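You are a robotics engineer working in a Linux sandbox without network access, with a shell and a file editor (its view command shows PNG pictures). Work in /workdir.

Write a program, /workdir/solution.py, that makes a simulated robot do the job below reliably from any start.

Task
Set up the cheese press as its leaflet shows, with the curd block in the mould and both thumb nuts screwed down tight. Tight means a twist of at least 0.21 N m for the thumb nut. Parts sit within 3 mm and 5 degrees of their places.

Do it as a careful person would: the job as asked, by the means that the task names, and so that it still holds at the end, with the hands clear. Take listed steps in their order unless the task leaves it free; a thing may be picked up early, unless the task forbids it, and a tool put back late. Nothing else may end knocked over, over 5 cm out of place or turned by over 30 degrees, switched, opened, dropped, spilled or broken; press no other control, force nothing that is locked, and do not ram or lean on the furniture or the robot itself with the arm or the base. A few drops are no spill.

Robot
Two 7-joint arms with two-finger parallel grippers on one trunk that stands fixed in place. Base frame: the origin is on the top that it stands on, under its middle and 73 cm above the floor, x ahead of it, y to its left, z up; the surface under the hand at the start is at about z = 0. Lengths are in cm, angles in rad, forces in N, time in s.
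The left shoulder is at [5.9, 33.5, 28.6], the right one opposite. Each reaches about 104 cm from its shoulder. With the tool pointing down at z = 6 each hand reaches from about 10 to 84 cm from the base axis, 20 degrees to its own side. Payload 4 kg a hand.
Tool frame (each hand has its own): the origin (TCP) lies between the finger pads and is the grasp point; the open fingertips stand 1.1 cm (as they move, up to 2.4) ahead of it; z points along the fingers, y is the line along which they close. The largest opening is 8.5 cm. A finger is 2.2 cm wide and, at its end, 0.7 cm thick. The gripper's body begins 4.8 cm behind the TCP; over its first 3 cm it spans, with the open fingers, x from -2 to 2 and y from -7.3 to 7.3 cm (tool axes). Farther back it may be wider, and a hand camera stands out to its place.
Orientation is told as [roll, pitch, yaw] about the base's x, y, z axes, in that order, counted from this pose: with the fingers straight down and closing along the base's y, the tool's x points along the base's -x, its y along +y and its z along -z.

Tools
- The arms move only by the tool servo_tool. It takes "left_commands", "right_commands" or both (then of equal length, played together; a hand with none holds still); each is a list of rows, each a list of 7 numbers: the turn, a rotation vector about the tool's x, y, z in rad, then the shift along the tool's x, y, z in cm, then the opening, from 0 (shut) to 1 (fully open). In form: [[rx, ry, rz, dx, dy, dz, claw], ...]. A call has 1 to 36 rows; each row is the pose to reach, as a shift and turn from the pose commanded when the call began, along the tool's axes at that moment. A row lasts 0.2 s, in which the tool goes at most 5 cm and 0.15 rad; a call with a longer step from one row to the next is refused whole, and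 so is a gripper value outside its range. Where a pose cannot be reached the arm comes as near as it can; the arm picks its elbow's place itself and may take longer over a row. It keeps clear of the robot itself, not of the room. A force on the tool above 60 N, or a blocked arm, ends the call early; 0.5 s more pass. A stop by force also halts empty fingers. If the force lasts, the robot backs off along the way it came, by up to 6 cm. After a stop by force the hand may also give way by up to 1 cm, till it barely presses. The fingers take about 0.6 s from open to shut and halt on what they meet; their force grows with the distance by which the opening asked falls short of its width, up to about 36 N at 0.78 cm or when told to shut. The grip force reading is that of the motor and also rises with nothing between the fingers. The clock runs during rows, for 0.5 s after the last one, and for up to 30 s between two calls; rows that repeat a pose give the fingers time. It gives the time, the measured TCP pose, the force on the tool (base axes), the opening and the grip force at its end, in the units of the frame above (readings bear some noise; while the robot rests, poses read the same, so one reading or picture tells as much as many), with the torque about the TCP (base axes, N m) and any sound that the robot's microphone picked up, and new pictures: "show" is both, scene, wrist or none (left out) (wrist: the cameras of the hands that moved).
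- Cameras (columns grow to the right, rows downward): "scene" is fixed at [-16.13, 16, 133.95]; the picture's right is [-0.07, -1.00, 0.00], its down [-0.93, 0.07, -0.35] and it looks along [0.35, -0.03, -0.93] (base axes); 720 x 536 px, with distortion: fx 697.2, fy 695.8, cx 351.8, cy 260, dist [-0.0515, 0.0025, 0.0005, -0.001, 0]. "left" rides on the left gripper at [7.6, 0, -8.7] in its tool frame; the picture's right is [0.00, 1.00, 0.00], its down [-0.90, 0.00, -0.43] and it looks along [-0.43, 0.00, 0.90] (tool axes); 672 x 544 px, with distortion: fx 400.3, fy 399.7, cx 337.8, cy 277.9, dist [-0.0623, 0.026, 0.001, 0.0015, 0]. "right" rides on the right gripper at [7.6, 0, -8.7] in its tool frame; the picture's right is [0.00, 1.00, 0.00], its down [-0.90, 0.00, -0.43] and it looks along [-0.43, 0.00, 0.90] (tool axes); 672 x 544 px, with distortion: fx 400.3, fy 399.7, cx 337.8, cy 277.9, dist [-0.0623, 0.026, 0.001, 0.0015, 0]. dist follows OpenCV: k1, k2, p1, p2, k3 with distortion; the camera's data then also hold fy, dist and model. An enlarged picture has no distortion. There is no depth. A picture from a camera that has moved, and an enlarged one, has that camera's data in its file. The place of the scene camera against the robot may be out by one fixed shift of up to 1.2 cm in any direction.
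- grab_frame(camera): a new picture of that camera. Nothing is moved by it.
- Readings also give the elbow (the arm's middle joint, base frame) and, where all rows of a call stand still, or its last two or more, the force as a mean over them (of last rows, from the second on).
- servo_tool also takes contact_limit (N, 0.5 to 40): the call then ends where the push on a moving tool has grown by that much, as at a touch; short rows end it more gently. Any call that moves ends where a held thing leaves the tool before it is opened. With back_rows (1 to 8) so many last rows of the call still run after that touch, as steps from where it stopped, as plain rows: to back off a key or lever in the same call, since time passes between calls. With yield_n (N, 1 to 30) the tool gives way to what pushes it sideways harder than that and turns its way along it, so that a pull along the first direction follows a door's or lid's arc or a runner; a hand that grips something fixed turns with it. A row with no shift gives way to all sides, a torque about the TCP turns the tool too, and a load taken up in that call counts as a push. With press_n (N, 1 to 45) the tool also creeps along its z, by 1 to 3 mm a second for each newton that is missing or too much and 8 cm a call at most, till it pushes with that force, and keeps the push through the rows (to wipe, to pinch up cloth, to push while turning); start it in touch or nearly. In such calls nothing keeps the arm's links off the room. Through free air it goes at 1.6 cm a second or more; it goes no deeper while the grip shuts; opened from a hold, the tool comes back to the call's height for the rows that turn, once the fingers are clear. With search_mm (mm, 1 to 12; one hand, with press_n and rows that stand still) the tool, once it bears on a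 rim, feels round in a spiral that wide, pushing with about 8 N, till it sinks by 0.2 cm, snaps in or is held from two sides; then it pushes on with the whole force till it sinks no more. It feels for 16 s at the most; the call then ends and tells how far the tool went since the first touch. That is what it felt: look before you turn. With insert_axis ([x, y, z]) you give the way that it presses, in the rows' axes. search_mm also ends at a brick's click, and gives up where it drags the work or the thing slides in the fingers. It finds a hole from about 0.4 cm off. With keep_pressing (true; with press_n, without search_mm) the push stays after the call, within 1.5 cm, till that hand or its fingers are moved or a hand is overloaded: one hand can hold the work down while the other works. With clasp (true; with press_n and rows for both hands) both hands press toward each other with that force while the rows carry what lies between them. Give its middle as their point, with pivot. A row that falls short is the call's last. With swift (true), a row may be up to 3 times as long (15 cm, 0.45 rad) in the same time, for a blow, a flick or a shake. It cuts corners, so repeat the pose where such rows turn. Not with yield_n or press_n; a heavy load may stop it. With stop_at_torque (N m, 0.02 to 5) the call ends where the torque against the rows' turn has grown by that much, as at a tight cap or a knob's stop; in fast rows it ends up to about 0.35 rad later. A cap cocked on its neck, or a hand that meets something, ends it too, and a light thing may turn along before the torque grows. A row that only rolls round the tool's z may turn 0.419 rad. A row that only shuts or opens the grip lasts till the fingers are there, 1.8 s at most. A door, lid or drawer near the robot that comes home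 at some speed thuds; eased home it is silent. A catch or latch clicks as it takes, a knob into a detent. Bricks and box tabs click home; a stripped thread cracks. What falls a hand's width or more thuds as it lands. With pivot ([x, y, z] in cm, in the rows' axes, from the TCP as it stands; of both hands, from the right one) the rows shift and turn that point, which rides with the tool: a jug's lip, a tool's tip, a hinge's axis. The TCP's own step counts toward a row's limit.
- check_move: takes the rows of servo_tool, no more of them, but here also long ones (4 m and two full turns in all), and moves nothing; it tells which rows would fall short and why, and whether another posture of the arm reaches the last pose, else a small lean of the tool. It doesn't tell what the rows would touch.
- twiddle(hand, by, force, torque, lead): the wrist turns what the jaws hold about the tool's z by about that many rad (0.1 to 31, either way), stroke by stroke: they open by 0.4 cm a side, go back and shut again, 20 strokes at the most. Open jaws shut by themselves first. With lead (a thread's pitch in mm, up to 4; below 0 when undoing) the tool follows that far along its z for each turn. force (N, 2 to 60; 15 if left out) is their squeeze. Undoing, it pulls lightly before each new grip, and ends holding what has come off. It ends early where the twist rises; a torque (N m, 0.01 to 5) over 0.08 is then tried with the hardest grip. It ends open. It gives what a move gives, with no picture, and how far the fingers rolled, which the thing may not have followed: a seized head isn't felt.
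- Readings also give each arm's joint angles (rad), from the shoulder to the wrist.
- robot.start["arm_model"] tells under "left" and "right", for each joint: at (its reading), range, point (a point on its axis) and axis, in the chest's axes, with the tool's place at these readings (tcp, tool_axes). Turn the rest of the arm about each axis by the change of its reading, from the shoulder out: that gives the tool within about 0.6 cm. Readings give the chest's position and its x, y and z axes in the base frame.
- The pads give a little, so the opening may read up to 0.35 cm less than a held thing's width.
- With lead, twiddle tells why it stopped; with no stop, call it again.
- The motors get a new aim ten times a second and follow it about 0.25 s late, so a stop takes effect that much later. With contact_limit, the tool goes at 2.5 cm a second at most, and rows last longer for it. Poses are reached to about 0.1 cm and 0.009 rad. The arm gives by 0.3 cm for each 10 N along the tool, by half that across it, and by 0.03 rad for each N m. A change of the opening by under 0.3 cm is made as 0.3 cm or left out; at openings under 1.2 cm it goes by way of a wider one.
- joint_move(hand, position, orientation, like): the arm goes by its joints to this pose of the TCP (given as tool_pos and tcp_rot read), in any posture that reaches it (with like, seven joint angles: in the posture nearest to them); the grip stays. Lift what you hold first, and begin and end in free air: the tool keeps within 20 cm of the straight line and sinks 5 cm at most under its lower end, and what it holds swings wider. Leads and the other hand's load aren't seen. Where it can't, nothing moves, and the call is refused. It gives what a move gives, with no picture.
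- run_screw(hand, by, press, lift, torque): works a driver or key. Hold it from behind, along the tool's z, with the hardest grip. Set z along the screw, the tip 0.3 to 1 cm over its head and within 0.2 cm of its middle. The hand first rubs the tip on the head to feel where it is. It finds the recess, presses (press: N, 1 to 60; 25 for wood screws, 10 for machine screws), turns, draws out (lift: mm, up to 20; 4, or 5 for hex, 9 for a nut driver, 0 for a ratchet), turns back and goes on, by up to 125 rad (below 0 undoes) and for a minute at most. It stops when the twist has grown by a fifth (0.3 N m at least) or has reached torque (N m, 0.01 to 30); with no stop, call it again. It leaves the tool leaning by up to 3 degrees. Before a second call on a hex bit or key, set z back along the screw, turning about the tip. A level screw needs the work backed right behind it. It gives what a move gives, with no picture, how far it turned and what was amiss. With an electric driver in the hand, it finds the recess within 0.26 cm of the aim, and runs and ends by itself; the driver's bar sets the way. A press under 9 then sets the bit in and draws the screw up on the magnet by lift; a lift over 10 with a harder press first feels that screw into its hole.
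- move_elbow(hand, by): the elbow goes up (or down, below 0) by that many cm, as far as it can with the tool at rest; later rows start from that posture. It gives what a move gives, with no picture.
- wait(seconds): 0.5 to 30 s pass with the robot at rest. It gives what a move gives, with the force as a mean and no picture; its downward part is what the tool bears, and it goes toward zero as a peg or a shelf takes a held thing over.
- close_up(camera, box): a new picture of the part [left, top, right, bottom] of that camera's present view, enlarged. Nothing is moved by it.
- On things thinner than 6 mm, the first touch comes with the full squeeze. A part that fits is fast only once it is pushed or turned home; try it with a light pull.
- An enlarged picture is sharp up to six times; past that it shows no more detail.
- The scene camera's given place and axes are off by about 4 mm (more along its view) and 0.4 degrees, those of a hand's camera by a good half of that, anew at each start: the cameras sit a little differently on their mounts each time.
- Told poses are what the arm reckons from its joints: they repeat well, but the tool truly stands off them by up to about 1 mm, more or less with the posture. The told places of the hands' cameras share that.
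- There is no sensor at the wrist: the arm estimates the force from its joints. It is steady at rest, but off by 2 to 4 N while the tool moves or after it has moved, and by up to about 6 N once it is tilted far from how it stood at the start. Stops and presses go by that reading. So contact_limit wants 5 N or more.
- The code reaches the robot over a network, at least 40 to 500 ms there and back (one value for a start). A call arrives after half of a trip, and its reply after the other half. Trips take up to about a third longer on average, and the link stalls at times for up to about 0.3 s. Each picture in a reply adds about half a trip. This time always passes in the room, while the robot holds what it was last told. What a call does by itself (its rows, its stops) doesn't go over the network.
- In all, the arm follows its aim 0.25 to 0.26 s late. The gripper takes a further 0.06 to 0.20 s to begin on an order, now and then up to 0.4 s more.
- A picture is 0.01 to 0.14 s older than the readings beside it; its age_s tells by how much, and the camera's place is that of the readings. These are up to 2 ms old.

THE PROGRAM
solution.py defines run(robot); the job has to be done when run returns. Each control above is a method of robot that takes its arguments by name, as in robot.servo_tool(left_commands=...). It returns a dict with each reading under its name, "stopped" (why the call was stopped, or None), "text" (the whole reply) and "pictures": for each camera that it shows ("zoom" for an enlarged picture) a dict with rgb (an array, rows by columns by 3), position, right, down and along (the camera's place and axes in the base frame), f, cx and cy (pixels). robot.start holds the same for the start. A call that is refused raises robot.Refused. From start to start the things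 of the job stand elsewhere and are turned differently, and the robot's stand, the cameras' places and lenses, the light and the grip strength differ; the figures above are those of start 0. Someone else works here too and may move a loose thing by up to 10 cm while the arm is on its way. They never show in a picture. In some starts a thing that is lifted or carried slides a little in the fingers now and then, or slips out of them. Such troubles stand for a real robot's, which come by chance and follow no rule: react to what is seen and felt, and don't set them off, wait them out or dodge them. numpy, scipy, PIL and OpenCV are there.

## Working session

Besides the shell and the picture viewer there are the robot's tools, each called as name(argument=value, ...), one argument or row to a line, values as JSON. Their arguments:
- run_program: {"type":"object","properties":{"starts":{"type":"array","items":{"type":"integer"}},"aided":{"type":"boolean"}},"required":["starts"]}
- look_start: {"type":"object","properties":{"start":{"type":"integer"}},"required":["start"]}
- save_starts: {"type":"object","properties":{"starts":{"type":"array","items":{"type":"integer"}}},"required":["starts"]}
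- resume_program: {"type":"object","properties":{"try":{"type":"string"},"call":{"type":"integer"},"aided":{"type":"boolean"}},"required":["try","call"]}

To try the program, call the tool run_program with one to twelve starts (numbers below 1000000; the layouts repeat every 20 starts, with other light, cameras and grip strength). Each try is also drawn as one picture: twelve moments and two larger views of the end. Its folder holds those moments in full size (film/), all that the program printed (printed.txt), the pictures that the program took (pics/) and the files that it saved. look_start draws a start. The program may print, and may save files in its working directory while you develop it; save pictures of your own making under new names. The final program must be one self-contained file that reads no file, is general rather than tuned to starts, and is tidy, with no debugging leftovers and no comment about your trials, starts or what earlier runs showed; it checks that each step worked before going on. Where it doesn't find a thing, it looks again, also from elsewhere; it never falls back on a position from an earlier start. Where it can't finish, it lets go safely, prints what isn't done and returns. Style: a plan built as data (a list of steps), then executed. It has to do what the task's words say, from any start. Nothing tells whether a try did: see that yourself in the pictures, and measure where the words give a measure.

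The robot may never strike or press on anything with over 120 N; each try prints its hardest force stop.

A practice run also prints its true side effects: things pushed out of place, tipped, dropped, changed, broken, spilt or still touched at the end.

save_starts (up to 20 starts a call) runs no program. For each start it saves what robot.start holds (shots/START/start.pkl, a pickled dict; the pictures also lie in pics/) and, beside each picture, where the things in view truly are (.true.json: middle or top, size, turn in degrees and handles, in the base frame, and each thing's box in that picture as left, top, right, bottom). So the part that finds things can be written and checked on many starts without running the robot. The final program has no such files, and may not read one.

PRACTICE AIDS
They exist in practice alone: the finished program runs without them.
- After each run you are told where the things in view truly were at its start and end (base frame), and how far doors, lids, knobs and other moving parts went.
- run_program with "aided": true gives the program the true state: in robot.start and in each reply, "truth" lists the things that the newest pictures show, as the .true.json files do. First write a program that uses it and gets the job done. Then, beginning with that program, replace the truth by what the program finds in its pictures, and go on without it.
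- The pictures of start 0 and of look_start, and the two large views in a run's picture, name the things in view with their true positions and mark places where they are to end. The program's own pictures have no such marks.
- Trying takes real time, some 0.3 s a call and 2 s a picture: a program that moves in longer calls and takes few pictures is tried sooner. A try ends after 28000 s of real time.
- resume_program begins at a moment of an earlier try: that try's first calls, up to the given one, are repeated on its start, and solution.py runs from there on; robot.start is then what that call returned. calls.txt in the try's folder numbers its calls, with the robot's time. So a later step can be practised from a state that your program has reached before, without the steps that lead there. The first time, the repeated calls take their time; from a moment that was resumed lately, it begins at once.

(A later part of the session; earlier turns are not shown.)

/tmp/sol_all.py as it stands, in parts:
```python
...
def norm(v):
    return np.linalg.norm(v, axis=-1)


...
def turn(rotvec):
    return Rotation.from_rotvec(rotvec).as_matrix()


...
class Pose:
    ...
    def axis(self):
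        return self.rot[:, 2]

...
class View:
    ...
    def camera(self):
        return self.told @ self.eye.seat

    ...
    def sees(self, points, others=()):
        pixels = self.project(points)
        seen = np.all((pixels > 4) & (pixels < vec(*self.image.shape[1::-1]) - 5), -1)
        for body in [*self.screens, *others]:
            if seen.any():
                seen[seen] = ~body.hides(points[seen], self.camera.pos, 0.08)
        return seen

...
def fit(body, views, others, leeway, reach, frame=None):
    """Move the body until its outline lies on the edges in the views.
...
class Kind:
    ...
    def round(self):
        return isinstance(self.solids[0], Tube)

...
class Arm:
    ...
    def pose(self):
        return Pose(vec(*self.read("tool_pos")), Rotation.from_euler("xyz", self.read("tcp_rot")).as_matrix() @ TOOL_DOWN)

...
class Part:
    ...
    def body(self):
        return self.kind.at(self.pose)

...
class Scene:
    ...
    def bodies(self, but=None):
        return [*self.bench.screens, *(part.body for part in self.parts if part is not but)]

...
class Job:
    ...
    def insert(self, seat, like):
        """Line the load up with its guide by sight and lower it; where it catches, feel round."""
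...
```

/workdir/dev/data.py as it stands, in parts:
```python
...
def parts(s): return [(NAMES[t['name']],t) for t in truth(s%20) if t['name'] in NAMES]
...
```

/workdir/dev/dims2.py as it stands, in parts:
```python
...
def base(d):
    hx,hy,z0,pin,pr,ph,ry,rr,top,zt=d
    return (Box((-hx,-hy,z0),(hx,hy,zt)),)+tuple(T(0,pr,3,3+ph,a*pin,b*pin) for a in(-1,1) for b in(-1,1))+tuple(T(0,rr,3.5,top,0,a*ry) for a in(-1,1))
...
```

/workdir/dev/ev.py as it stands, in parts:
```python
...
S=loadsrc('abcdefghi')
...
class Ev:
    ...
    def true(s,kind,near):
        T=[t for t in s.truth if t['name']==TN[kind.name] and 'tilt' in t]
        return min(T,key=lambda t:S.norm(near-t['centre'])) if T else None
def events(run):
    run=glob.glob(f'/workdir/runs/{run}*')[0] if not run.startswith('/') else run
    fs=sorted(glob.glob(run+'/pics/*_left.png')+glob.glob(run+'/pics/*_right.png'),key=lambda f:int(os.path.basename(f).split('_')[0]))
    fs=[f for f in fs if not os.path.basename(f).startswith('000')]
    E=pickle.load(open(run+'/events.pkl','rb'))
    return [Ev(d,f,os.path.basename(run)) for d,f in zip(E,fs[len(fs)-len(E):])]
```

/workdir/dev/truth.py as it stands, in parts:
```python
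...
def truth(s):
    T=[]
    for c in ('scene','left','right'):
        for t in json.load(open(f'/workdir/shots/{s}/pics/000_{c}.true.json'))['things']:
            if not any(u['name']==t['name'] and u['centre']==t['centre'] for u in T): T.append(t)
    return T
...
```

```bash
cd /workdir && cat dev/probe.py dev/ev.py dev/sv.py dev/t_stack.py dev/rep.py dev/lg.sh build.sh dev/sub.py; ls runs | tail -30; df -h /workdir | tail -1
```

```text
# ---- development probe
import time as _time
_N={'whey dish':'whey dish','draining stand':'draining stand','mould':'cheese mould','curd block':'curd block','lid':'mould lid','pressing block':'pressing block','cross bar':'cross bar','collar':'spacer collar','thumb nut':'thumb nut','base':'cheese press base'}
_S=dict(truth=[],n=0,job=None,sights=[],seen={})
_log=open('log.txt','w')
def _p(*a):
    j=_S['job']; print(f"[{_S['n']} t{j.link.readings['time']:.0f}]",*a,file=_log,flush=True)
_r=lambda v,n=2:np.round(v,n).tolist()
_call=Link.call
def _c(self,control,**kw):
    r=_call(self,control,**kw); _S['n']+=1
    if control=='grab_frame':
        _S['truth']=r.get('truth',[]); _S['pic']=_S['n']
    if r.get('stopped'): _p('  STOP',control,r['stopped'][:90],'F',r.get(_S['job'].arm.side+'_force'))
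    if 'out of reach' in r.get('text',''): _p('  REACH',[l[:200] for l in r['text'].split('\n') if 'out of reach' in l],r[_S['job'].arm.side+'_joint angles'])
    if r.get('sound') or 'sound' in r.get('text',''): _p('  SOUND',[l for l in r['text'].split('\n') if 'sound' in l])
    return r
Link.call=_c
def _err(part):
    T=[t for t in _S['truth'] if t['name']==_N[part.kind.name] and 'tilt' in t]
    s=f"{part.kind.name} at {_r(part.middle,1)} tilt {np.degrees(part.pose.tilt):.0f}"
    if T:
        t=min(T,key=lambda t:norm(part.middle-t['centre'])); s+=f" err {_r(part.middle-t['centre'])} ttilt {t['tilt']}"
        if not part.kind.round: s+=f" dyaw {(np.degrees(part.pose.yaw)-t['yaw']-90+90)%180-90:.1f}"
    return s
_fit=fit; _sight=sight; _ev=[]
def fit(body,*a,**k):
    s=_fit(body,*a,**k); _S['sights'].append([body.pose,s,None]); return s
def sight(*a,**k):
    s=_sight(*a,**k); _S['sights'][-1][2]=s.score; return s
def _sc(n=4): return ' '.join(f"{s.score:.2f}{'' if c is None or c>s.score-.01 else '(%.2f)'%c}/{s.extent}/{norm(s.body.pose.pos-p.pos):.2f}" for p,s,c in _S['sights'][:n])+(f' +{len(_S["sights"])-n}' if len(_S['sights'])>n else '')
_look=Arm.look
def _l(self):
    import pickle
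    v=_look(self); j=_S['job']; T=lambda p:(p.pos,p.rot)
    if j.scene:
        _ev.append(dict(call=_S['n'],side=self.side,tool=T(self.pose),w=self.read('grip_width'),seat=T(self.eye.seat),cast=self.eye.cast,truth=_S['truth'],board=T(j.scene.bench.board.pose),
            parts=[(p.kind.name,T(p.pose),bool(p.seat)) for p in j.scene.parts],load=j.scene.parts.index(j.load) if j.load else None,in_hand=T(j.in_hand) if j.load else None,by=__import__('sys')._getframe(1).f_code.co_name))
        pickle.dump(_ev,open('events.pkl','wb'))
    return v
Arm.look=_l
def _wrap(cls,name,after):
    f=getattr(cls,name)
    def g(self,*a,**k):
        keep=_S['sights']; _S['sights']=[]
        try: r=f(self,*a,**k)
        except Trouble as e:
            if not getattr(e,'told',0): _p('TROUBLE in',name,e,_sc()); e.told=1
            raise
        after(self,r,*a); _S['sights']=keep; return r
    setattr(cls,name,g)
_init=Job.__init__
def _i(self,robot): _S['job']=self; _init(self,robot)
Job.__init__=_i
_D=lambda x:int(round(np.degrees(x)))
def _tr(T):
    a,b=T.start@T.grasp,T.target@T.grasp
    return f"{T.arm.side} cost {T.cost:.1f} yaw {_D(split_rotation(a.rot)[0])}>{_D(split_rotation(b.rot)[0])} lean {180-_D(a.tilt)}>{180-_D(b.tilt)} to {_r(T.target.pos,1)}"
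_wrap(Job,'survey',lambda s,r,*a:_p('survey',[(_r(x.eye.seat.pos),_r(x.eye.cast)) for x in s.arms],'; '.join(f"{p.kind.name} {_r(p.middle,1)} t{_D(p.pose.tilt)}" for p in s.scene.parts)))
_wrap(Job,'choose',lambda s,r,part,seat:_p('CHOOSE',part.kind.name,_tr(r[0]),'direct' if r[1] else 'RELAY'))
_wrap(Job,'take',lambda s,r,part,T:_p(' take',r,'w',s.arm.read('grip_width'),s.arm.read('grasp_force'),_sc(1),'j3',s.arm.read('joint angles')[2]))
_wrap(Job,'watch_load',lambda s,r,*a:_p('  load',_err(s.load),_sc()))
_wrap(Job,'lower',lambda s,r,*a:_p(f'  lower left {r:.2f} F',s.arm.read('force')))
_wrap(Job,'confirm',lambda s,r,part,seat:_p(' confirm',_err(part),'off',_r(part.pose.pos-s.scene.home(seat).pos)))
_wrap(Job,'reach_nut',lambda s,r,nut:_p(' reach',s.arm.side,_err(nut),_sc()))
_wrap(Job,'twist',lambda s,r,nut,ang:_p(f' twist {ang:.1f}',r))
_wrap(Job,'find_again',lambda s,r,part,seat:_p(' found again',_err(part)))
_wrap(Job,'free_hand',lambda s,r:_p(' hand freed'))
_wrap(Scene,'follow',lambda s,r,part,*a:_p('  follow',r,_err(part),_sc(2)))
_wrap(Scene,'follow_press',lambda s,r,v,seat:_p('  base',_err(s.base).split('err')[-1],'%.2f'%max(x[1].score for x in _S['sights'][:5]),(_S['sights'].__delitem__(slice(5)),_sc())[1]))
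_wrap(Scene,'follow_seated',lambda s,r,part,v:_p('  seated',r,_err(part),_sc()))
PLAN=[replace(step,action=getattr(Job,step.action.__name__)) for step in PLAN]
_wrap(Scene,'find_base',lambda s,r,v:_p(' BASE again',_err(s.base),_sc(1)))
_wrap(Scene,'follow_on_press',lambda s,r,part,*a:_p(' on press',r,bool(part.seat),_err(part),_sc(3)))
import sys; sys.path.insert(0,'/workdir/dev')
from common import *
S=loadsrc('abcdefghi')
KN={k.name:k for k in (S.BASE,*S.GRIPS)}
TN={'whey dish':'whey dish','draining stand':'draining stand','mould':'cheese mould','curd block':'curd block','lid':'mould lid','pressing block':'pressing block','cross bar':'cross bar','collar':'spacer collar','thumb nut':'thumb nut','base':'cheese press base'}
class Ev:
    def __init__(s,d,f,run):
        s.__dict__.update(d); s.file=f; s.run=run; P=lambda t:S.Pose(*t)
        s.tool=P(d['tool']); s.parts=[S.Part(KN[n],P(p),[],seat or None) for n,p,seat in d['parts']]
        s.scene=S.Scene(S.Bench(S.BOARD.at(P(d['board']))),s.parts[0].pose); s.scene.parts=s.parts; s.scene.base=s.parts[0]
        if s.load is not None: s.load=s.parts[s.load]; s.in_hand=P(s.in_hand); s.load.pose=s.tool@s.in_hand
        s._v=None
    @property
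    def view(s):
        if s._v is None: s._v=S.View(pic(s.file),S.Eye(S.Pose(*s.seat),s.cast),[S.Body(S.finger_solids(s.w),s.tool)])
        return s._v
    def true(s,kind,near):
        T=[t for t in s.truth if t['name']==TN[kind.name] and 'tilt' in t]
        return min(T,key=lambda t:S.norm(near-t['centre'])) if T else None
def events(run):
    run=glob.glob(f'/workdir/runs/{run}*')[0] if not run.startswith('/') else run
    fs=sorted(glob.glob(run+'/pics/*_left.png')+glob.glob(run+'/pics/*_right.png'),key=lambda f:int(os.path.basename(f).split('_')[0]))
    fs=[f for f in fs if not os.path.basename(f).startswith('000')]
    E=pickle.load(open(run+'/events.pkl','rb'))
    return [Ev(d,f,os.path.basename(run)) for d,f in zip(E,fs[len(fs)-len(E):])]
import sys; sys.path.insert(0,'/workdir/dev')
from ev import *
def survey_views(run):
    """views of the survey with the calibrated eyes; scene at the first take"""
    E=events(run); first=[e for e in E if e.by!='look_over' and e.by!='look_from'][0]
    run=os.path.dirname(os.path.dirname(first.file))
    eyes={}
    for e in E:
        if e.call>=first.call and e.side not in eyes: eyes[e.side]=S.Eye(S.Pose(*e.seat),e.cast)
    fs=sorted(glob.glob(run+'/pics/*_left.png')+glob.glob(run+'/pics/*_right.png'),key=lambda f:int(os.path.basename(f).split('_')[0]))
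    fs=[f for f in fs if not os.path.basename(f).startswith('000')]; fs=fs[:fs.index(first.file)]
    mount=S.Pose(S.vec(7.6,0,-8.7),S.Rotation.from_matrix(np.array([[0,1,0],[-.9,0,-.43],[-.43,0,.9]]).T).as_matrix())
    V=[]
    for f in fs:
        v=S.View(pic(f),eyes.get(f.split('_')[-1][:-4],S.Eye()),[]); v.screens=[S.Body(S.finger_solids(8.5),v.told@mount.inverse())]; V.append(v)
    return V,first
import sys; sys.path.insert(0,'/workdir/dev')
from ev import *
K=(S.DISH,S.STAND,S.MOULD,S.LID,S.BLOCK)
f=lambda v:'(%+.0f,%+.0f)'%tuple(np.round(v[:2]*100)+0)
for run in sorted(r for a in sys.argv[1:] for r in glob.glob(f'/workdir/runs/{a}*')):
    E=events(run); t=[e.true(S.BASE,e.tool.pos) for e in E if e.true(S.BASE,e.tool.pos)][0]; c=np.array(t['centre']); print(os.path.basename(run))
    for p,e in zip(E,E[1:]):
        if e.by=='confirm' and p.load and p.load.kind in K+(S.BAR,):
            k=p.load.kind; tt=p.true(k,c); q=e.parts[p.parts.index(p.load)]
            print(f"  {e.call} {k.name[:6]} {e.side[0]} base{f(e.scene.base.pose.pos-c)} inhand-err{f(p.load.middle-tt['centre']) if tt else None} aimed{f(q.middle-c)} true:",' '.join(f(np.array(e.true(x,c)['centre'])-c) if e.true(x,c) else '-' for x in K[:(K.index(k)+1 if k in K else 5)]))
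"""short report per run: troubles, retries, worst errors"""
import sys,glob,re,os
for run in sorted((r for a in sys.argv[1:] for r in glob.glob(f'/workdir/runs/{a}*')),key=lambda r:(r.split('/')[-1][:3],int(r.split('start')[-1]))):
    if not os.path.exists(run+'/log.txt'): continue
    L=open(run+'/log.txt').read().split('\n'); out=[]; cur=''
    for l in L:
        n=l[1:].split(' ')[0]
        if 'CHOOSE' in l:
            cur=l.split('CHOOSE ')[1].split(' ')[0]
            if 'RELAY' in l: out.append(f'{n}:relay-{cur}')
        if 'TROUBLE' in l: out.append(f"{n}:!{cur}:"+re.sub(r' [\d.]+(\([\d.]+\))?/.*','',l.split('TROUBLE in ')[1]).replace('the ','').replace('stopped in row','')[:70])
        m=re.search(r'lower left ([-\d.]+)',l)
        if m and float(m[1])>0.3: out.append(f'{n}:blocked-{cur}({m[1]})')
        if 'take False' in l: out.append(f'{n}:replan-{cur}')
        if 'REACH' in l: out.append(f'{n}:REACH')
        if 'SOUND' in l: out.append(f'{n}:'+l.split('SOUND')[1][:50])
        if 'STOP' in l and 'asked' not in l and 'left the tool' not in l: out.append(f'{n}:'+l.split('STOP')[1][:80])
        if 'follow False' in l: out.append(f'{n}:lost-'+l.split('False ')[1].split(' at')[0])
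    tw=[re.search(r'\(([\d.]+), (\w+)',l).groups() for l in L if ' twist ' in l and 'STOP' not in l and 'TROUBLE' not in l]
    print(os.path.basename(run),L[-2].split(']')[0][1:],'|',' '.join(out),'| tw',' '.join(f'{float(a):.1f}{"T"*(b=="True")}' for a,b in tw[-5:]))
#!/bin/sh
# lg.sh run from to : compact log
awk -v a=${2:-0} -v b=${3:-99999} '{n=substr($1,2)+0; if(n>=a&&n<=b) print}' /workdir/runs/$1/log.txt | sed -e 's/ ttilt 0//; s/ tilt 0//; s/ dyaw -\?0.0//; s/, /,/g; s/stopped in row/row/; s/the force on the tool changed by as much as was asked.* F/F/' | cut -c1-${4:-170}
#!/bin/sh
cd /workdir
if [ "$1" = final ]; then cat src/*.py > solution.py; else cat src/*.py dev/probe.py $2 > solution.py; fi
python -m py_compile solution.py && wc -l solution.py
def sub(f,a,b):
    f='/workdir/src/'+f; s=open(f).read(); assert s.count(a)==1,(f,s.count(a),a); open(f,'w').write(s.replace(a,b))
def between(f,a,b,new):
    f='/workdir/src/'+f; s=open(f).read(); i=s.index(a); j=s.index(b,i) if b else len(s); open(f,'w').write(s[:i]+new+s[j:])
013_start26
013_start27
013_start28
013_start29
014_start31
014_start35
014_start36
014_start38
014_start47
015_start19
016_start19
017_start19
018_start19
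019_start19
020_start19
021_start19
022_start0
023_start0
023_start19
024_start0
024_start1
024_start11
024_start19
025_start1
026_start11
026_start15
026_start16
026_start18
026_start3
026_start5
/dev/vda        252G  2.7G   79G   4% /
```

```bash
cd /workdir && python dev/t_stack.py 026_start15 026_start3 026_start18 026_start16 026_start11; cat dev/common.py; python - <<'E'
import sys; sys.path.insert(0,'/workdir/dev')
from ev import *
E=events('/workdir/runs/026_start15')
print(E[10].truth[:3])
E
```

```text
026_start11
  55 whey d l base(+13,-13) inhand-err(-2,-20) aimed(+12,-8) true: (+10,+10)
  75 draini r base(+13,-8) inhand-err(+2,+4) aimed(+25,+0) true: (+10,+10) (+20,+0)
  93 mould r base(+14,-10) inhand-err(+5,+0) aimed(+17,-12) true: (+10,+10) (+20,+0) (+10,-10)
  132 lid r base(+14,-9) inhand-err(+2,-11) aimed(+20,-17) true: (+10,+10) (+20,+0) (+10,-10) (+20,-10)
  150 pressi r base(+14,-8) inhand-err(+9,+5) aimed(+16,-22) true: (+10,+10) (+20,+0) (+10,-10) (+20,-20) (+10,-20)
  169 cross  r base(+16,-10) inhand-err(+4,-2) aimed(+13,-2) true: (+10,+10) (+20,+0) (+10,-10) (+20,-20) (+10,-20)
  203 cross  r base(+14,-11) inhand-err(+3,-11) aimed(+14,-8) true: (+10,+10) (+20,+0) (+10,-10) (+20,-20) (+10,-20)
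026_start15
  54 whey d l base(+22,+12) inhand-err(-3,+0) aimed(+19,+8) true: (+20,+0)
  72 draini l base(+20,+13) inhand-err(+8,-15) aimed(+37,+9) true: (+20,+10) (+20,+20)
  90 mould l base(+22,+16) inhand-err(+8,-1) aimed(+37,+30) true: (+20,+10) (+20,+20) (+30,+30)
  132 lid r base(+15,+6) inhand-err(-3,+3) aimed(+36,+38) true: (+20,+10) (+20,+20) (+30,+30) (+30,+30)
  150 pressi r base(+17,+5) inhand-err(+3,+7) aimed(+45,+23) true: (+20,+10) (+20,+20) (+30,+30) (+40,+20) (+40,+20)
  169 cross  r base(+14,+11) inhand-err(-2,+10) aimed(+7,+10) true: (+20,+10) (+20,+20) (+30,+30) (+40,+20) (+40,+20)
026_start16
  54 whey d l base(+9,-16) inhand-err(-1,-7) aimed(+8,-9) true: (+10,+0)
  74 draini l base(+8,-15) inhand-err(+7,-11) aimed(+14,-20) true: (+10,+0) (+0,-10)
  94 mould l base(+9,-14) inhand-err(+18,-10) aimed(+2,-23) true: (+10,+0) (-10,-20) (-10,-20)
  164 lid l base(+6,-7) inhand-err(+2,+3) aimed(-10,-25) true: (+10,+0) (-10,-20) (-10,-20) (-10,-30)
  220 pressi l base(+8,-14) inhand-err(+15,-2) aimed(-5,-36) true: (+10,+0) (-10,-20) (-10,-20) (-10,-30) (-20,-30)
  241 cross  l base(+2,-12) inhand-err(+6,-18) aimed(+2,-15) true: (+10,+0) (-10,-20) (-10,-20) (-10,-30) (-20,-30)
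026_start18
  54 whey d l base(-4,-11) inhand-err(-1,+2) aimed(-3,-8) true: (+0,-10)
  72 draini l base(-3,-15) inhand-err(+4,+3) aimed(-1,-19) true: (+0,-10) (+0,-20)
  90 mould l base(-3,-11) inhand-err(+2,-1) aimed(-8,-24) true: (+0,-10) (+0,-20) (-10,-20)
  126 lid l base(-4,-10) inhand-err(-7,+8) aimed(-25,-22) true: (+0,-10) (+0,-20) (-10,-20) (-20,-30)
  144 pressi l base(-5,-10) inhand-err(-3,-4) aimed(-28,-31) true: (+0,-10) (+0,-20) (-20,-30) (-20,-30) (-30,-30)
  163 cross  l base(-6,-8) inhand-err(+7,-6) aimed(-5,-7) true: (+0,-10) (+0,-20) (-20,-30) (-20,-30) (-30,-30)
026_start3
  88 whey d l base(+13,-11) inhand-err(-6,-7) aimed(+11,-16) true: (+20,-10)
  105 draini l base(+10,-8) inhand-err(+7,+15) aimed(+22,-9) true: (+20,-10) (+20,-20)
  123 mould l base(+12,-8) inhand-err(+12,+0) aimed(+22,-18) true: (+20,-10) (+20,-20) (+10,-10)
  162 lid r base(+5,-17) inhand-err(-11,-21) aimed(+24,-43) true: (+20,-10) (+20,-20) (+20,-20) (+30,-20)
  269 pressi r base(+7,-7) inhand-err(-3,-4) aimed(+62,-27) true: (+20,-10) (+30,-10) (+40,-20) (+50,-20) (+60,-20)
  288 cross  r base(+4,-19) inhand-err(+9,-12) aimed(-4,-13) true: (+20,-10) (+30,-10) (+40,-20) (+50,-20) (+60,-20)
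import sys,json,glob,os,pickle,numpy as np,cv2
from PIL import Image
def loadsrc(names=None):
    g={}
    import types
    m=types.ModuleType('sol'); sys.modules['sol']=m
    src=''.join(open(f).read() for f in sorted(glob.glob('/workdir/src/*.py')) if names is None or os.path.basename(f)[0] in names)
    open('/tmp/sol_all.py','w').write(src)
    exec(compile(src,'/tmp/sol_all.py','exec'),m.__dict__); return m
def pic(path):
    path=path.replace('.png','')
    d=json.load(open(path+'.json')); d['rgb']=np.array(Image.open(path+'.png').convert('RGB')); return d
def overlay(view,bodies,others=(),k=1,col=(255,0,0),img=None,sp=None):
    im=cv2.resize(np.clip(view.image,0,255).astype(np.uint8),None,fx=k,fy=k,interpolation=cv2.INTER_CUBIC) if img is None else img
    for b in bodies:
        p,t=b.outline(view.camera.pos,sp or 6/view.scale(b.pose.pos)/k)
        if not len(p): continue
        p=p[view.sees(p,others)]
        for u in view.project(p): cv2.circle(im,(int(round(((u[0]+.5)*k-.5)*16)),int(round(((u[1]+.5)*k-.5)*16))),14,col,-1,cv2.LINE_AA,4)
    return im
def sheet(ims,out,cols,w,rot=False):
    ims=[cv2.resize(i,(w,int(w*i.shape[0]/i.shape[1])),interpolation=cv2.INTER_AREA) for i in ims]
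    h=max(i.shape[0] for i in ims); M=np.zeros((h*((len(ims)+cols-1)//cols),w*cols,3),np.uint8)
    for k,i in enumerate(ims):
        if rot: i=i[::-1,::-1]
        M[k//cols*h:k//cols*h+i.shape[0],k%cols*w:k%cols*w+w]=i
    Image.fromarray(M).save(out)
[{'name': 'whey dish', 'centre': [40.7, 14.0, 4.9], 'size': [10.0, 10.0, 1.8], 'yaw': -90.0, 'tilt': 0, 'foot_top_z': [4.0, 5.8]}, {'name': 'draining stand', 'centre': [30.3, 37.9, 2.2], 'size': [9.1, 9.1, 2.4], 'yaw': -50.0, 'tilt': 0, 'foot_top_z': [1.0, 3.4]}, {'name': 'cheese mould', 'centre': [48.2, -6.2, 3.8], 'size': [6.2, 6.2, 5.6], 'yaw': -104.0, 'tilt': 0, 'foot_top_z': [1.0, 6.6]}]
```

```bash
cd /workdir && cat > dev/t_bias.py <<'E'
import sys; sys.path.insert(0,'/workdir/dev')
from ev import *
f=lambda v:'(%+3.0f,%+3.0f)'%tuple(np.round(v[:2]*100)+0)
for run in sorted(r for a in sys.argv[1:] for r in glob.glob(f'/workdir/runs/{a}*')):
    E=events(run); t=[e.true(S.BASE,e.tool.pos) for e in E if e.true(S.BASE,e.tool.pos)][0]; c=np.array(t['centre']); print(os.path.basename(run),c,t['yaw'],t['size'])
    for e in E:
        if e.by not in('look_over','watch_load','confirm','reach_nut') : continue
        v=e.view
        if not v.sees(np.array([c]))[0] and e.by=='look_over': pass
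        seen=S.fit(e.scene.base.body,[v],e.scene.bodies(but=e.scene.base),S.FLAT,0.4)
        if seen.extent<100 or seen.score<0.4: continue
        cam=v.camera.pos-c
        err=seen.body.pose.pos-c
        a=np.arctan2(v.camera.axis[1],v.camera.axis[0]); R=S.turn(S.UP*a)
        print(f"  {e.call:3d} {e.side[0]} {e.by[:7]:7s} cam {np.round(v.camera.pos-[*c[:2],0]).astype(int).tolist()} head {np.degrees(a):4.0f} err {f(err)} along/across {f(err@R)} dyaw {(np.degrees(seen.body.pose.yaw)-t['yaw'])%180-90:.2f} sc {seen.score:.2f} n {seen.extent}")
E
python dev/t_bias.py 026_start15 026_start11
```

```text
026_start11 [35.5 14.  10.3] -90.0 [18.5, 12.5, 18.6]
   16 r look_ov cam [0, -10, 36] head   90 err (+16,-36) along/across (-36,-16) dyaw -0.01 sc 0.67 n 477
   19 r look_ov cam [10, 2, 36] head -169 err (+36, -2) along/across (-35, +9) dyaw -0.44 sc 0.57 n 457
   22 r look_ov cam [-3, 9, 36] head  -70 err ( -5,+12) along/across (-13, -1) dyaw 0.13 sc 0.76 n 443
   28 l look_ov cam [0, 9, 36] head  -90 err (+36, -4) along/across ( +4,+36) dyaw 0.13 sc 0.74 n 477
   31 l look_ov cam [10, -2, 36] head  170 err (+15,-39) along/across (-22,+36) dyaw 0.10 sc 0.73 n 473
   34 l look_ov cam [-3, -9, 36] head   70 err (-18,-14) along/across (-20,+12) dyaw 0.07 sc 0.81 n 474
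   49 l watch_l cam [8, -8, 19] head  104 err (+13,-13) along/across (-16, -9) dyaw -0.03 sc 0.78 n 261
   55 l confirm cam [8, -10, 23] head  104 err (+12,-11) along/across (-14, -9) dyaw 0.00 sc 0.82 n 403
   69 r watch_l cam [5, 5, 22] head -134 err (+13, -8) along/across ( -3,+15) dyaw 0.07 sc 0.89 n 246
   75 r confirm cam [5, 5, 25] head -135 err (+14, -7) along/across ( -5,+15) dyaw -0.11 sc 0.84 n 420
   87 r watch_l cam [6, 5, 25] head -134 err (+14,-10) along/across ( -3,+17) dyaw 0.06 sc 0.84 n 298
   93 r confirm cam [6, 5, 28] head -135 err (+14,-10) along/across ( -3,+17) dyaw -0.12 sc 0.84 n 387
  107 r watch_l cam [4, 6, 29] head -120 err (+10, -8) along/across ( +2,+13) dyaw 0.07 sc 0.84 n 286
  114 r confirm cam [4, 6, 31] head -120 err (+13, -9) along/across ( +1,+16) dyaw -0.12 sc 0.89 n 401
  126 r watch_l cam [4, 6, 27] head -120 err (+14, -9) along/across ( +1,+17) dyaw 0.08 sc 0.84 n 298
  132 r confirm cam [4, 6, 31] head -120 err (+13, -9) along/across ( +1,+16) dyaw 0.03 sc 0.87 n 331
  144 r watch_l cam [4, 6, 29] head -121 err (+15, -8) along/across ( +0,+17) dyaw 0.07 sc 0.86 n 292
  150 r confirm cam [4, 6, 33] head -120 err (+10,-11) along/across ( +5,+14) dyaw -0.07 sc 0.92 n 370
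  162 r watch_l cam [5, 7, 35] head  -90 err (+16,-10) along/across (+10,+16) dyaw 0.10 sc 0.88 n 188
  169 r confirm cam [0, 7, 35] head  -89 err (+12, -9) along/across ( +9,+12) dyaw -0.07 sc 0.83 n 254
  175 r look_ov cam [0, -10, 36] head   90 err (+12,-11) along/across (-11,-12) dyaw -0.04 sc 0.84 n 305
  178 r look_ov cam [9, 2, 36] head -170 err (+12, -8) along/across (-11,+10) dyaw -0.11 sc 0.79 n 320
  181 r look_ov cam [-3, 9, 36] head  -70 err (+11, -9) along/across (+13, +8) dyaw 0.03 sc 0.88 n 209
  196 r watch_l cam [5, 7, 35] head  -89 err (+14,-11) along/across (+11,+14) dyaw 0.10 sc 0.90 n 192
  203 r confirm cam [0, 7, 35] head  -90 err (+12, -8) along/across ( +8,+12) dyaw -0.08 sc 0.85 n 256
  215 r watch_l cam [-2, 2, 33] head  -75 err (+13, -9) along/across (+12,+10) dyaw -0.17 sc 0.82 n 147
  222 r confirm cam [-3, 4, 35] head  -75 err (+12,-13) along/across (+16, +8) dyaw -0.14 sc 0.85 n 143
  235 r watch_l cam [-11, 4, 31] head   15 err (+15, -4) along/across (+14, -8) dyaw 0.31 sc 0.82 n 165
  242 r confirm cam [-14, 3, 32] head   15 err (+15, -4) along/across (+14, -8) dyaw 0.02 sc 0.81 n 297
  257 l watch_l cam [7, -11, 35] head  149 err (+17,-16) along/across (-23, +5) dyaw -0.07 sc 0.80 n 276
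  263 l confirm cam [7, -11, 39] head  150 err (+12,-16) along/across (-19, +8) dyaw -0.00 sc 0.83 n 291
  279 r look_ov cam [0, -10, 36] head   90 err (+13,-13) along/across (-13,-13) dyaw 0.06 sc 0.85 n 275
  282 r look_ov cam [9, 1, 36] head -170 err (+11,-10) along/across ( -9,+12) dyaw -0.03 sc 0.77 n 293
  285 r look_ov cam [-3, 9, 36] head  -70 err (+15,-10) along/across (+14,+11) dyaw 0.04 sc 0.87 n 199
  327 l watch_l cam [7, 18, 25] head -120 err ( +9,-12) along/across ( +6,+14) dyaw 0.11 sc 0.78 n 102
  334 l confirm cam [10, 25, 25] head -120 err (+11,-14) along/across ( +7,+16) dyaw -0.10 sc 0.81 n 225
  337 l reach_n cam [7, -11, 35] head  149 err (+17,-19) along/across (-24, +8) dyaw 0.06 sc 0.81 n 258
  349 l reach_n cam [7, -11, 34] head  149 err (+17,-18) along/across (-23, +7) dyaw 0.00 sc 0.77 n 275
  361 l reach_n cam [7, -4, 34] head -151 err (+17,-19) along/across ( -5,+24) dyaw 0.06 sc 0.80 n 232
  371 l reach_n cam [6, -13, 34] head  134 err (+14,-15) along/across (-21, +0) dyaw -0.15 sc 0.78 n 208
  380 l reach_n cam [7, 3, 35] head  150 err (+17,-12) along/across (-21, +1) dyaw -0.03 sc 0.81 n 230
  392 l reach_n cam [7, 5, 34] head  164 err (+18,-11) along/across (-20, +5) dyaw -0.14 sc 0.65 n 257
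  404 l reach_n cam [8, 5, 34] head  165 err (+17, -9) along/across (-18, +4) dyaw -0.14 sc 0.66 n 253
  412 l reach_n cam [7, 3, 34] head  150 err (+17, -9) along/across (-19, -1) dyaw -0.08 sc 0.81 n 238
  420 l reach_n cam [7, 3, 34] head  149 err (+18, -9) along/across (-20, -2) dyaw -0.08 sc 0.78 n 243
  431 l reach_n cam [-6, -11, 34] head   29 err (+10,-16) along/across ( +1,-19) dyaw -0.03 sc 0.77 n 291
  443 l reach_n cam [7, 5, 34] head  164 err (+15,-10) along/across (-17, +6) dyaw -0.19 sc 0.67 n 268
  451 l reach_n cam [6, -13, 34] head  135 err (+13,-15) along/across (-19, +1) dyaw -0.23 sc 0.79 n 212
  460 l reach_n cam [7, 3, 34] head  150 err (+15, -9) along/across (-18, +0) dyaw -0.16 sc 0.78 n 250
026_start15 [40.5 14.  10.3] -90.0 [18.5, 12.5, 18.6]
   16 r look_ov cam [0, -10, 36] head   90 err (+27, -8) along/across ( -7,-28) dyaw -0.05 sc 0.76 n 477
   19 r look_ov cam [10, 2, 36] head -170 err (+20,+31) along/across (-25,-27) dyaw 0.12 sc 0.79 n 474
   22 r look_ov cam [-3, 9, 36] head  -69 err (-12,+19) along/across (-22, -5) dyaw -0.07 sc 0.87 n 443
   27 l look_ov cam [0, 10, 36] head  -90 err (+21, +6) along/across ( -6,+21) dyaw -0.25 sc 0.66 n 476
   30 l look_ov cam [10, -1, 36] head  170 err ( +9,+20) along/across ( -5,-21) dyaw 0.45 sc 0.51 n 456
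   33 l look_ov cam [-3, -9, 36] head   70 err (+17,+18) along/across (+23, -9) dyaw -0.51 sc 0.63 n 474
   48 l watch_l cam [5, -8, 21] head   90 err (+23,+12) along/across (+12,-23) dyaw 0.03 sc 0.76 n 228
   54 l confirm cam [5, -8, 26] head   91 err (+26,+12) along/across (+11,-26) dyaw 0.12 sc 0.81 n 297
   66 l watch_l cam [5, -8, 20] head  120 err (+20,+13) along/across ( +1,-24) dyaw 0.17 sc 0.69 n 288
   72 l confirm cam [6, -10, 23] head  120 err (+24,+11) along/across ( -2,-26) dyaw 0.23 sc 0.75 n 548
   84 l watch_l cam [6, -5, 25] head  135 err (+22,+16) along/across ( -4,-27) dyaw 0.06 sc 0.81 n 301
   90 l confirm cam [6, -5, 29] head  135 err (+21,+14) along/across ( -5,-25) dyaw 0.19 sc 0.84 n 392
  104 r watch_l cam [6, 6, 28] head -134 err (+16, +6) along/across (-15, +7) dyaw 0.26 sc 0.86 n 299
  111 r confirm cam [6, 6, 31] head -134 err (+10, +9) along/across (-14, +1) dyaw 0.07 sc 0.88 n 373
  126 r watch_l cam [6, 6, 27] head -135 err (+16, +6) along/across (-15, +7) dyaw 0.23 sc 0.76 n 333
  132 r confirm cam [6, 6, 31] head -135 err (+13, +9) along/across (-16, +3) dyaw 0.14 sc 0.89 n 343
  144 r watch_l cam [6, 6, 29] head -135 err (+17, +5) along/across (-16, +8) dyaw 0.23 sc 0.83 n 324
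  150 r confirm cam [6, 6, 33] head -134 err (+13, +9) along/across (-15, +3) dyaw 0.13 sc 0.90 n 345
  162 r watch_l cam [-5, 8, 35] head  -89 err (+14,+11) along/across (-11,+14) dyaw 0.11 sc 0.85 n 201
  169 r confirm cam [0, 8, 35] head  -90 err (+14,+12) along/across (-12,+14) dyaw -0.01 sc 0.85 n 256
  181 r watch_l cam [4, -1, 35] head -119 err (+14,+11) along/across (-16, +7) dyaw 0.05 sc 0.91 n 174
  188 r confirm cam [4, -1, 37] head -119 err (+11, +9) along/across (-13, +5) dyaw 0.06 sc 0.89 n 163
  202 l watch_l cam [8, 5, 35] head  165 err (+22,+17) along/across (-17,-23) dyaw 0.02 sc 0.64 n 279
  210 l watch_l cam [8, 5, 35] head  166 err (+23,+19) along/across (-17,-24) dyaw -0.03 sc 0.61 n 278
  217 l confirm cam [8, 6, 37] head  165 err (+25,+24) along/across (-18,-30) dyaw -0.19 sc 0.64 n 283
  235 l look_ov cam [0, 10, 36] head  -90 err (+19,+15) along/across (-15,+19) dyaw 0.20 sc 0.89 n 254
  238 l look_ov cam [10, -1, 36] head  171 err (+16,+15) along/across (-14,-18) dyaw 0.14 sc 0.75 n 308
  241 l look_ov cam [-3, -9, 36] head   70 err (+18, +9) along/across (+14,-14) dyaw 0.08 sc 0.86 n 205
  247 l look_ov cam [-16, -10, 36] head  -89 err ( +7, +0) along/across ( +0, +7) dyaw 0.27 sc 0.75 n 167
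  250 l look_ov cam [-7, -21, 36] head  171 err ( +3, +4) along/across ( -3, -4) dyaw 0.21 sc 0.87 n 193
  268 l watch_l cam [6, -12, 35] head  135 err (+20, +9) along/across ( -8,-21) dyaw 0.00 sc 0.73 n 206
  276 l watch_l cam [6, -12, 35] head  135 err (+23,+13) along/across ( -8,-25) dyaw -0.05 sc 0.70 n 209
  284 l watch_l cam [6, -12, 35] head  135 err (+24, +9) along/across (-11,-23) dyaw -0.07 sc 0.73 n 209
  292 l watch_l cam [6, -13, 35] head  135 err (+20, +7) along/across ( -9,-20) dyaw -0.06 sc 0.75 n 214
  298 l confirm cam [6, -13, 39] head  135 err (+22,+12) along/across ( -7,-24) dyaw 0.01 sc 0.77 n 184
  312 r watch_l cam [3, -3, 31] head  105 err (+14,+16) along/across (+12,-18) dyaw 0.29 sc 0.79 n 110
  320 r watch_l cam [3, -3, 31] head  106 err (+13,+12) along/across ( +8,-16) dyaw 0.25 sc 0.86 n 107
  328 r watch_l cam [3, -3, 31] head  105 err (+14,+13) along/across ( +9,-17) dyaw 0.31 sc 0.78 n 109
  336 r reach_n cam [5, -2, 34] head -134 err (+15, +7) along/across (-15, +5) dyaw 0.15 sc 0.72 n 152
  343 r reach_n cam [5, -2, 34] head -135 err (+15, +7) along/across (-16, +5) dyaw 0.18 sc 0.72 n 164
  351 r reach_n cam [6, -2, 34] head -135 err (+16, +4) along/across (-14, +9) dyaw 0.12 sc 0.64 n 163
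  359 r reach_n cam [4, -1, 34] head -119 err (+13, +7) along/across (-12, +8) dyaw 0.05 sc 0.89 n 160
  368 l reach_n cam [8, 5, 35] head  165 err (+22,+17) along/across (-17,-23) dyaw 0.00 sc 0.60 n 245
  380 l reach_n cam [8, 5, 35] head  164 err (+22,+19) along/across (-16,-25) dyaw -0.10 sc 0.61 n 256
  392 l reach_n cam [0, 15, 34] head  -89 err (+19,+14) along/across (-13,+20) dyaw 0.12 sc 0.83 n 241
  400 l reach_n cam [6, 2, 34] head  135 err (+21,+18) along/across ( -2,-28) dyaw -0.18 sc 0.71 n 176
  407 l reach_n cam [6, 2, 34] head  136 err (+20,+16) along/across ( -3,-25) dyaw -0.16 sc 0.65 n 179
  419 l reach_n cam [-2, -15, 34] head   75 err (+18,+10) along/across (+14,-15) dyaw 0.02 sc 0.82 n 216
  427 l reach_n cam [0, 0, 34] head   90 err (+20,+16) along/across (+16,-20) dyaw 0.07 sc 0.80 n 181
```

```bash
cd /workdir && cat > dev/t_bias2.py <<'E'
import sys; sys.path.insert(0,'/workdir/dev')
from ev import *
f=lambda v:'(%+3.0f,%+3.0f)'%tuple(np.round(v[:2]*100)+0)
for run in sorted(r for a in sys.argv[1:] for r in glob.glob(f'/workdir/runs/{a}*')):
    E=events(run); t=[e.true(S.BASE,e.tool.pos) for e in E if e.true(S.BASE,e.tool.pos)][0]; c=np.array(t['centre']); print(os.path.basename(run),c)
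    print('  base est',f(np.median([e.scene.base.pose.pos-c for e in E[6:]],0)))
    print('  end',{tuple(np.round(np.array(x['centre'])-[*c[:2],0],1).tolist()) for e in E[-3:] for x in e.truth if x['name'] in('thumb nut','spacer collar','cross bar')})
    o=[]
    for p,e in zip(E,E[1:]):
        if e.by=='take' and p.by=='take':
            q=min([q for q in e.parts[1:] if not q.seat],key=lambda q:S.norm(q.middle-e.tool.pos)); tt=p.true(q.kind,q.middle)
            if tt and S.norm(q.middle-tt['centre'])<1: o.append(q.kind.name[:4]+e.side[0]+f(q.middle-tt['centre']))
    print('  loose',' '.join(o))
E
python dev/t_bias2.py 026 024
```

```text
024_start0 [40.5 14.  10.3]
  base est ( -2, -2)
  end {(0.0, 7.3, 16.6), (0.0, 7.2, 17.9), (-0.1, -7.1, 16.7), (0.0, -0.1, 15.3), (0.0, 7.2, 18.1), (-0.1, -7.2, 16.7), (0.0, -7.1, 16.7), (0.0, -7.2, 18.1), (0.1, 7.3, 16.7), (-0.1, 0.0, 15.2), (0.0, 0.0, 15.2), (0.0, -7.2, 18.0)}
  loose wheyl( -6, +6) drair( -1, -6) moulr( -6, -4) curdr( -9, -3) lidr(-10, -4) presr( +7, -6) presr(-10, -2) presr( -8, -2) crosr( +0, -5) collr( -6, -7) colll( -6, +9) thuml( -9, +7) thuml( -5, +4)
024_start1 [40.5 24.  10.3]
  base est (-13, -4)
  end {(0.0, 7.2, 17.9), (-0.1, -7.1, 16.7), (-0.2, -7.2, 16.7), (-0.1, -7.2, 16.7), (0.0, -7.2, 18.1), (-0.1, 0.0, 15.2), (0.0, -7.2, 18.0), (-0.1, 7.2, 16.6), (0.0, 7.2, 16.6)}
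  loose wheyl(-13, -3) wheyl(-10, -2) drail(-11, -8) moull(-15, -3) curdl(-12, -4) curdl(-19, -5) curdl(-17, -2) lidl(-14, +0) presl(-14, +2) crosl(-11, +0) crosl( -8,-10) colll(-14, +1) colll(-12, -8) thuml(-12, -2) thuml(-11, +0)
024_start11 [35.5 14.  10.3]
  base est (+14, -8)
  end {(-25.5, -11.4, 0.6), (0.2, -0.2, 24.4), (-10.1, -21.3, 1.6), (-22.6, -35.3, 0.8), (-15.0, 0.0, 3.0), (-19.4, -20.4, 1.8)}
  loose wheyl(+14,-19) drair( +9,-11) moulr(+11, -9) curdr( +5, -8) lidr(+12,-10) presr(+10,-10) crosl(+10, -8)
024_start19 [40.5  4.  10.3]
  base est ( +7, +7)
  end {(-0.1, 7.3, 16.6), (0.0, 7.3, 16.6), (0.0, 7.2, 17.9), (0.0, 7.2, 18.1), (0.0, 7.2, 16.7), (0.1, -7.1, 16.7), (-0.1, -7.2, 16.7), (0.0, -7.2, 16.7), (0.0, 0.1, 15.3), (0.0, -7.2, 18.1), (0.0, 0.1, 15.2), (0.0, -7.2, 18.0)}
  loose wheyl( +0, +0) drair( +3, +4) moulr( +1, +5) curdr( +7, +5) lidr( +3, +6) presr( +5, +6) presr(+13, +6) presr(+11, +6) crosr( +5, +8) collr( +7,+11) collr( +9, +9) thumr( +9, +9) thumr(+12, +2)
026_start11 [35.5 14.  10.3]
  base est (+13,-10)
  end {(0.0, 7.2, 17.9), (-0.1, -7.2, 16.7), (0.0, 0.0, 15.2), (0.0, -7.2, 18.0), (-0.1, 7.2, 16.6), (0.0, 7.2, 16.6)}
  loose wheyl(+16,-21) drair( +9, -9) moulr(+10,-10) curdr( +7, -8) lidr(+12,-11) presr( +9,-11) crosr(+11,-12) crosr( +8, -8) collr( +9,-11) collr(+18, -7) thuml( +9,-14) thumr(+12, -9) thuml(+10,-10) thuml( +7,-10)
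026_start15 [40.5 14.  10.3]
  base est (+18,+11)
  end {(-0.1, 7.3, 16.6), (0.0, 7.2, 17.9), (-0.2, -7.2, 16.7), (0.0, 7.2, 18.1), (-0.2, 7.3, 16.6), (-0.1, -7.2, 16.7), (0.0, -7.2, 16.7), (0.0, 0.0, 15.3), (0.0, 7.3, 16.7), (0.0, -7.2, 18.1), (-0.1, 0.0, 15.2), (0.0, 0.0, 15.2), (0.0, -7.2, 18.0)}
  loose wheyl(+17,+16) drail(+14,+13) moull(+17,+16) curdr(+11,+13) lidr( +9, +8) presr(+17, +9) crosr(+10,+10) collr(+13,+10) colll(+18, +4) thuml(+19, +7) thuml(+22, +6) thumr(+16, +7)
026_start16 [40.5 24.  10.3]
  base est ( +5,-11)
  end {(0.0, 7.2, 17.9), (0.0, 7.2, 18.1), (0.0, 7.2, 16.7), (-0.1, -7.2, 16.7), (0.0, -7.2, 16.7), (0.0, 0.0, 15.3), (0.0, -7.2, 18.1), (-0.1, 0.0, 15.2), (-0.1, 0.1, 15.2), (0.0, -7.2, 18.0), (-0.1, 7.2, 16.6), (0.0, 7.2, 16.6)}
  loose wheyl( +2,-11) drail( +3, -9) moull( +2,-11) curdl( +3,-11) lidl( -1,-12) lidl( +2,-17) presl( +3,-12) presl( +2,-14) presl( +0,-15) crosl( -1,-12) collr( +4, +1) colll( -4,-16) thumr( -1, -4) thuml( +5,-15)
026_start18 [40.5 19.  10.3]
  base est ( -6,-11)
  end {(0.0, 7.2, 17.9), (0.0, 7.2, 18.1), (0.0, -7.2, 16.7), (-0.1, 0.0, 15.3), (0.0, -7.1, 16.7), (0.0, -7.2, 18.1), (0.0, 7.1, 16.7), (-0.1, 0.1, 15.2), (0.0, -7.2, 18.0), (-0.1, 7.2, 16.6)}
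  loose wheyl( -8, -8) drail( -5, -9) moull( -7,-10) curdl( -7,-12) lidl(-11, -9) presl(-10, -7) crosl( -8, -8) colll( -8, -7) colll( -9,-12) thuml( -9,-10) thuml( -8,-12)
026_start3 [40.5 14.  10.3]
  base est ( +6,-14)
  end {(-0.1, 0.1, 15.2), (0.0, 7.2, 17.9), (0.0, 7.2, 18.1), (-0.1, 7.2, 16.7), (0.0, -7.2, 16.7), (-0.1, 0.0, 15.3), (0.0, -7.2, 18.1), (-0.1, 0.0, 15.2), (0.0, -7.3, 16.7), (0.0, -7.2, 18.0), (-0.1, 7.2, 16.6)}
  loose wheyl( +4,-12) wheyl( +2,-10) drail( +5, -9) moull( +7, -5) curdr( -6,-16) lidr( -5,-21) presr( -9,-18) presr( -2,-20) presr( -9, -3) presr( -9, -2) presr( -1,-15) crosr( +5,-12) collr( +0,-20) colll(+15,-13) thuml( +6,-10) thumr(-12,-10) thuml( +0,-15) thuml(+11,-16)
026_start5 [35.5  9.  10.3]
  base est ( -5, +1)
  end {(-11.0, -20.5, 1.6), (-15.0, 0.0, 3.0), (-12.9, -15.1, 1.6), (-23.7, -20.3, 0.8), (-21.3, -30.1, 0.9)}
  loose wheyl(-12,+16) drair( -6, -3) moulr( -6, +1) curdr( -5, +1) lidr(-10, +0)
```

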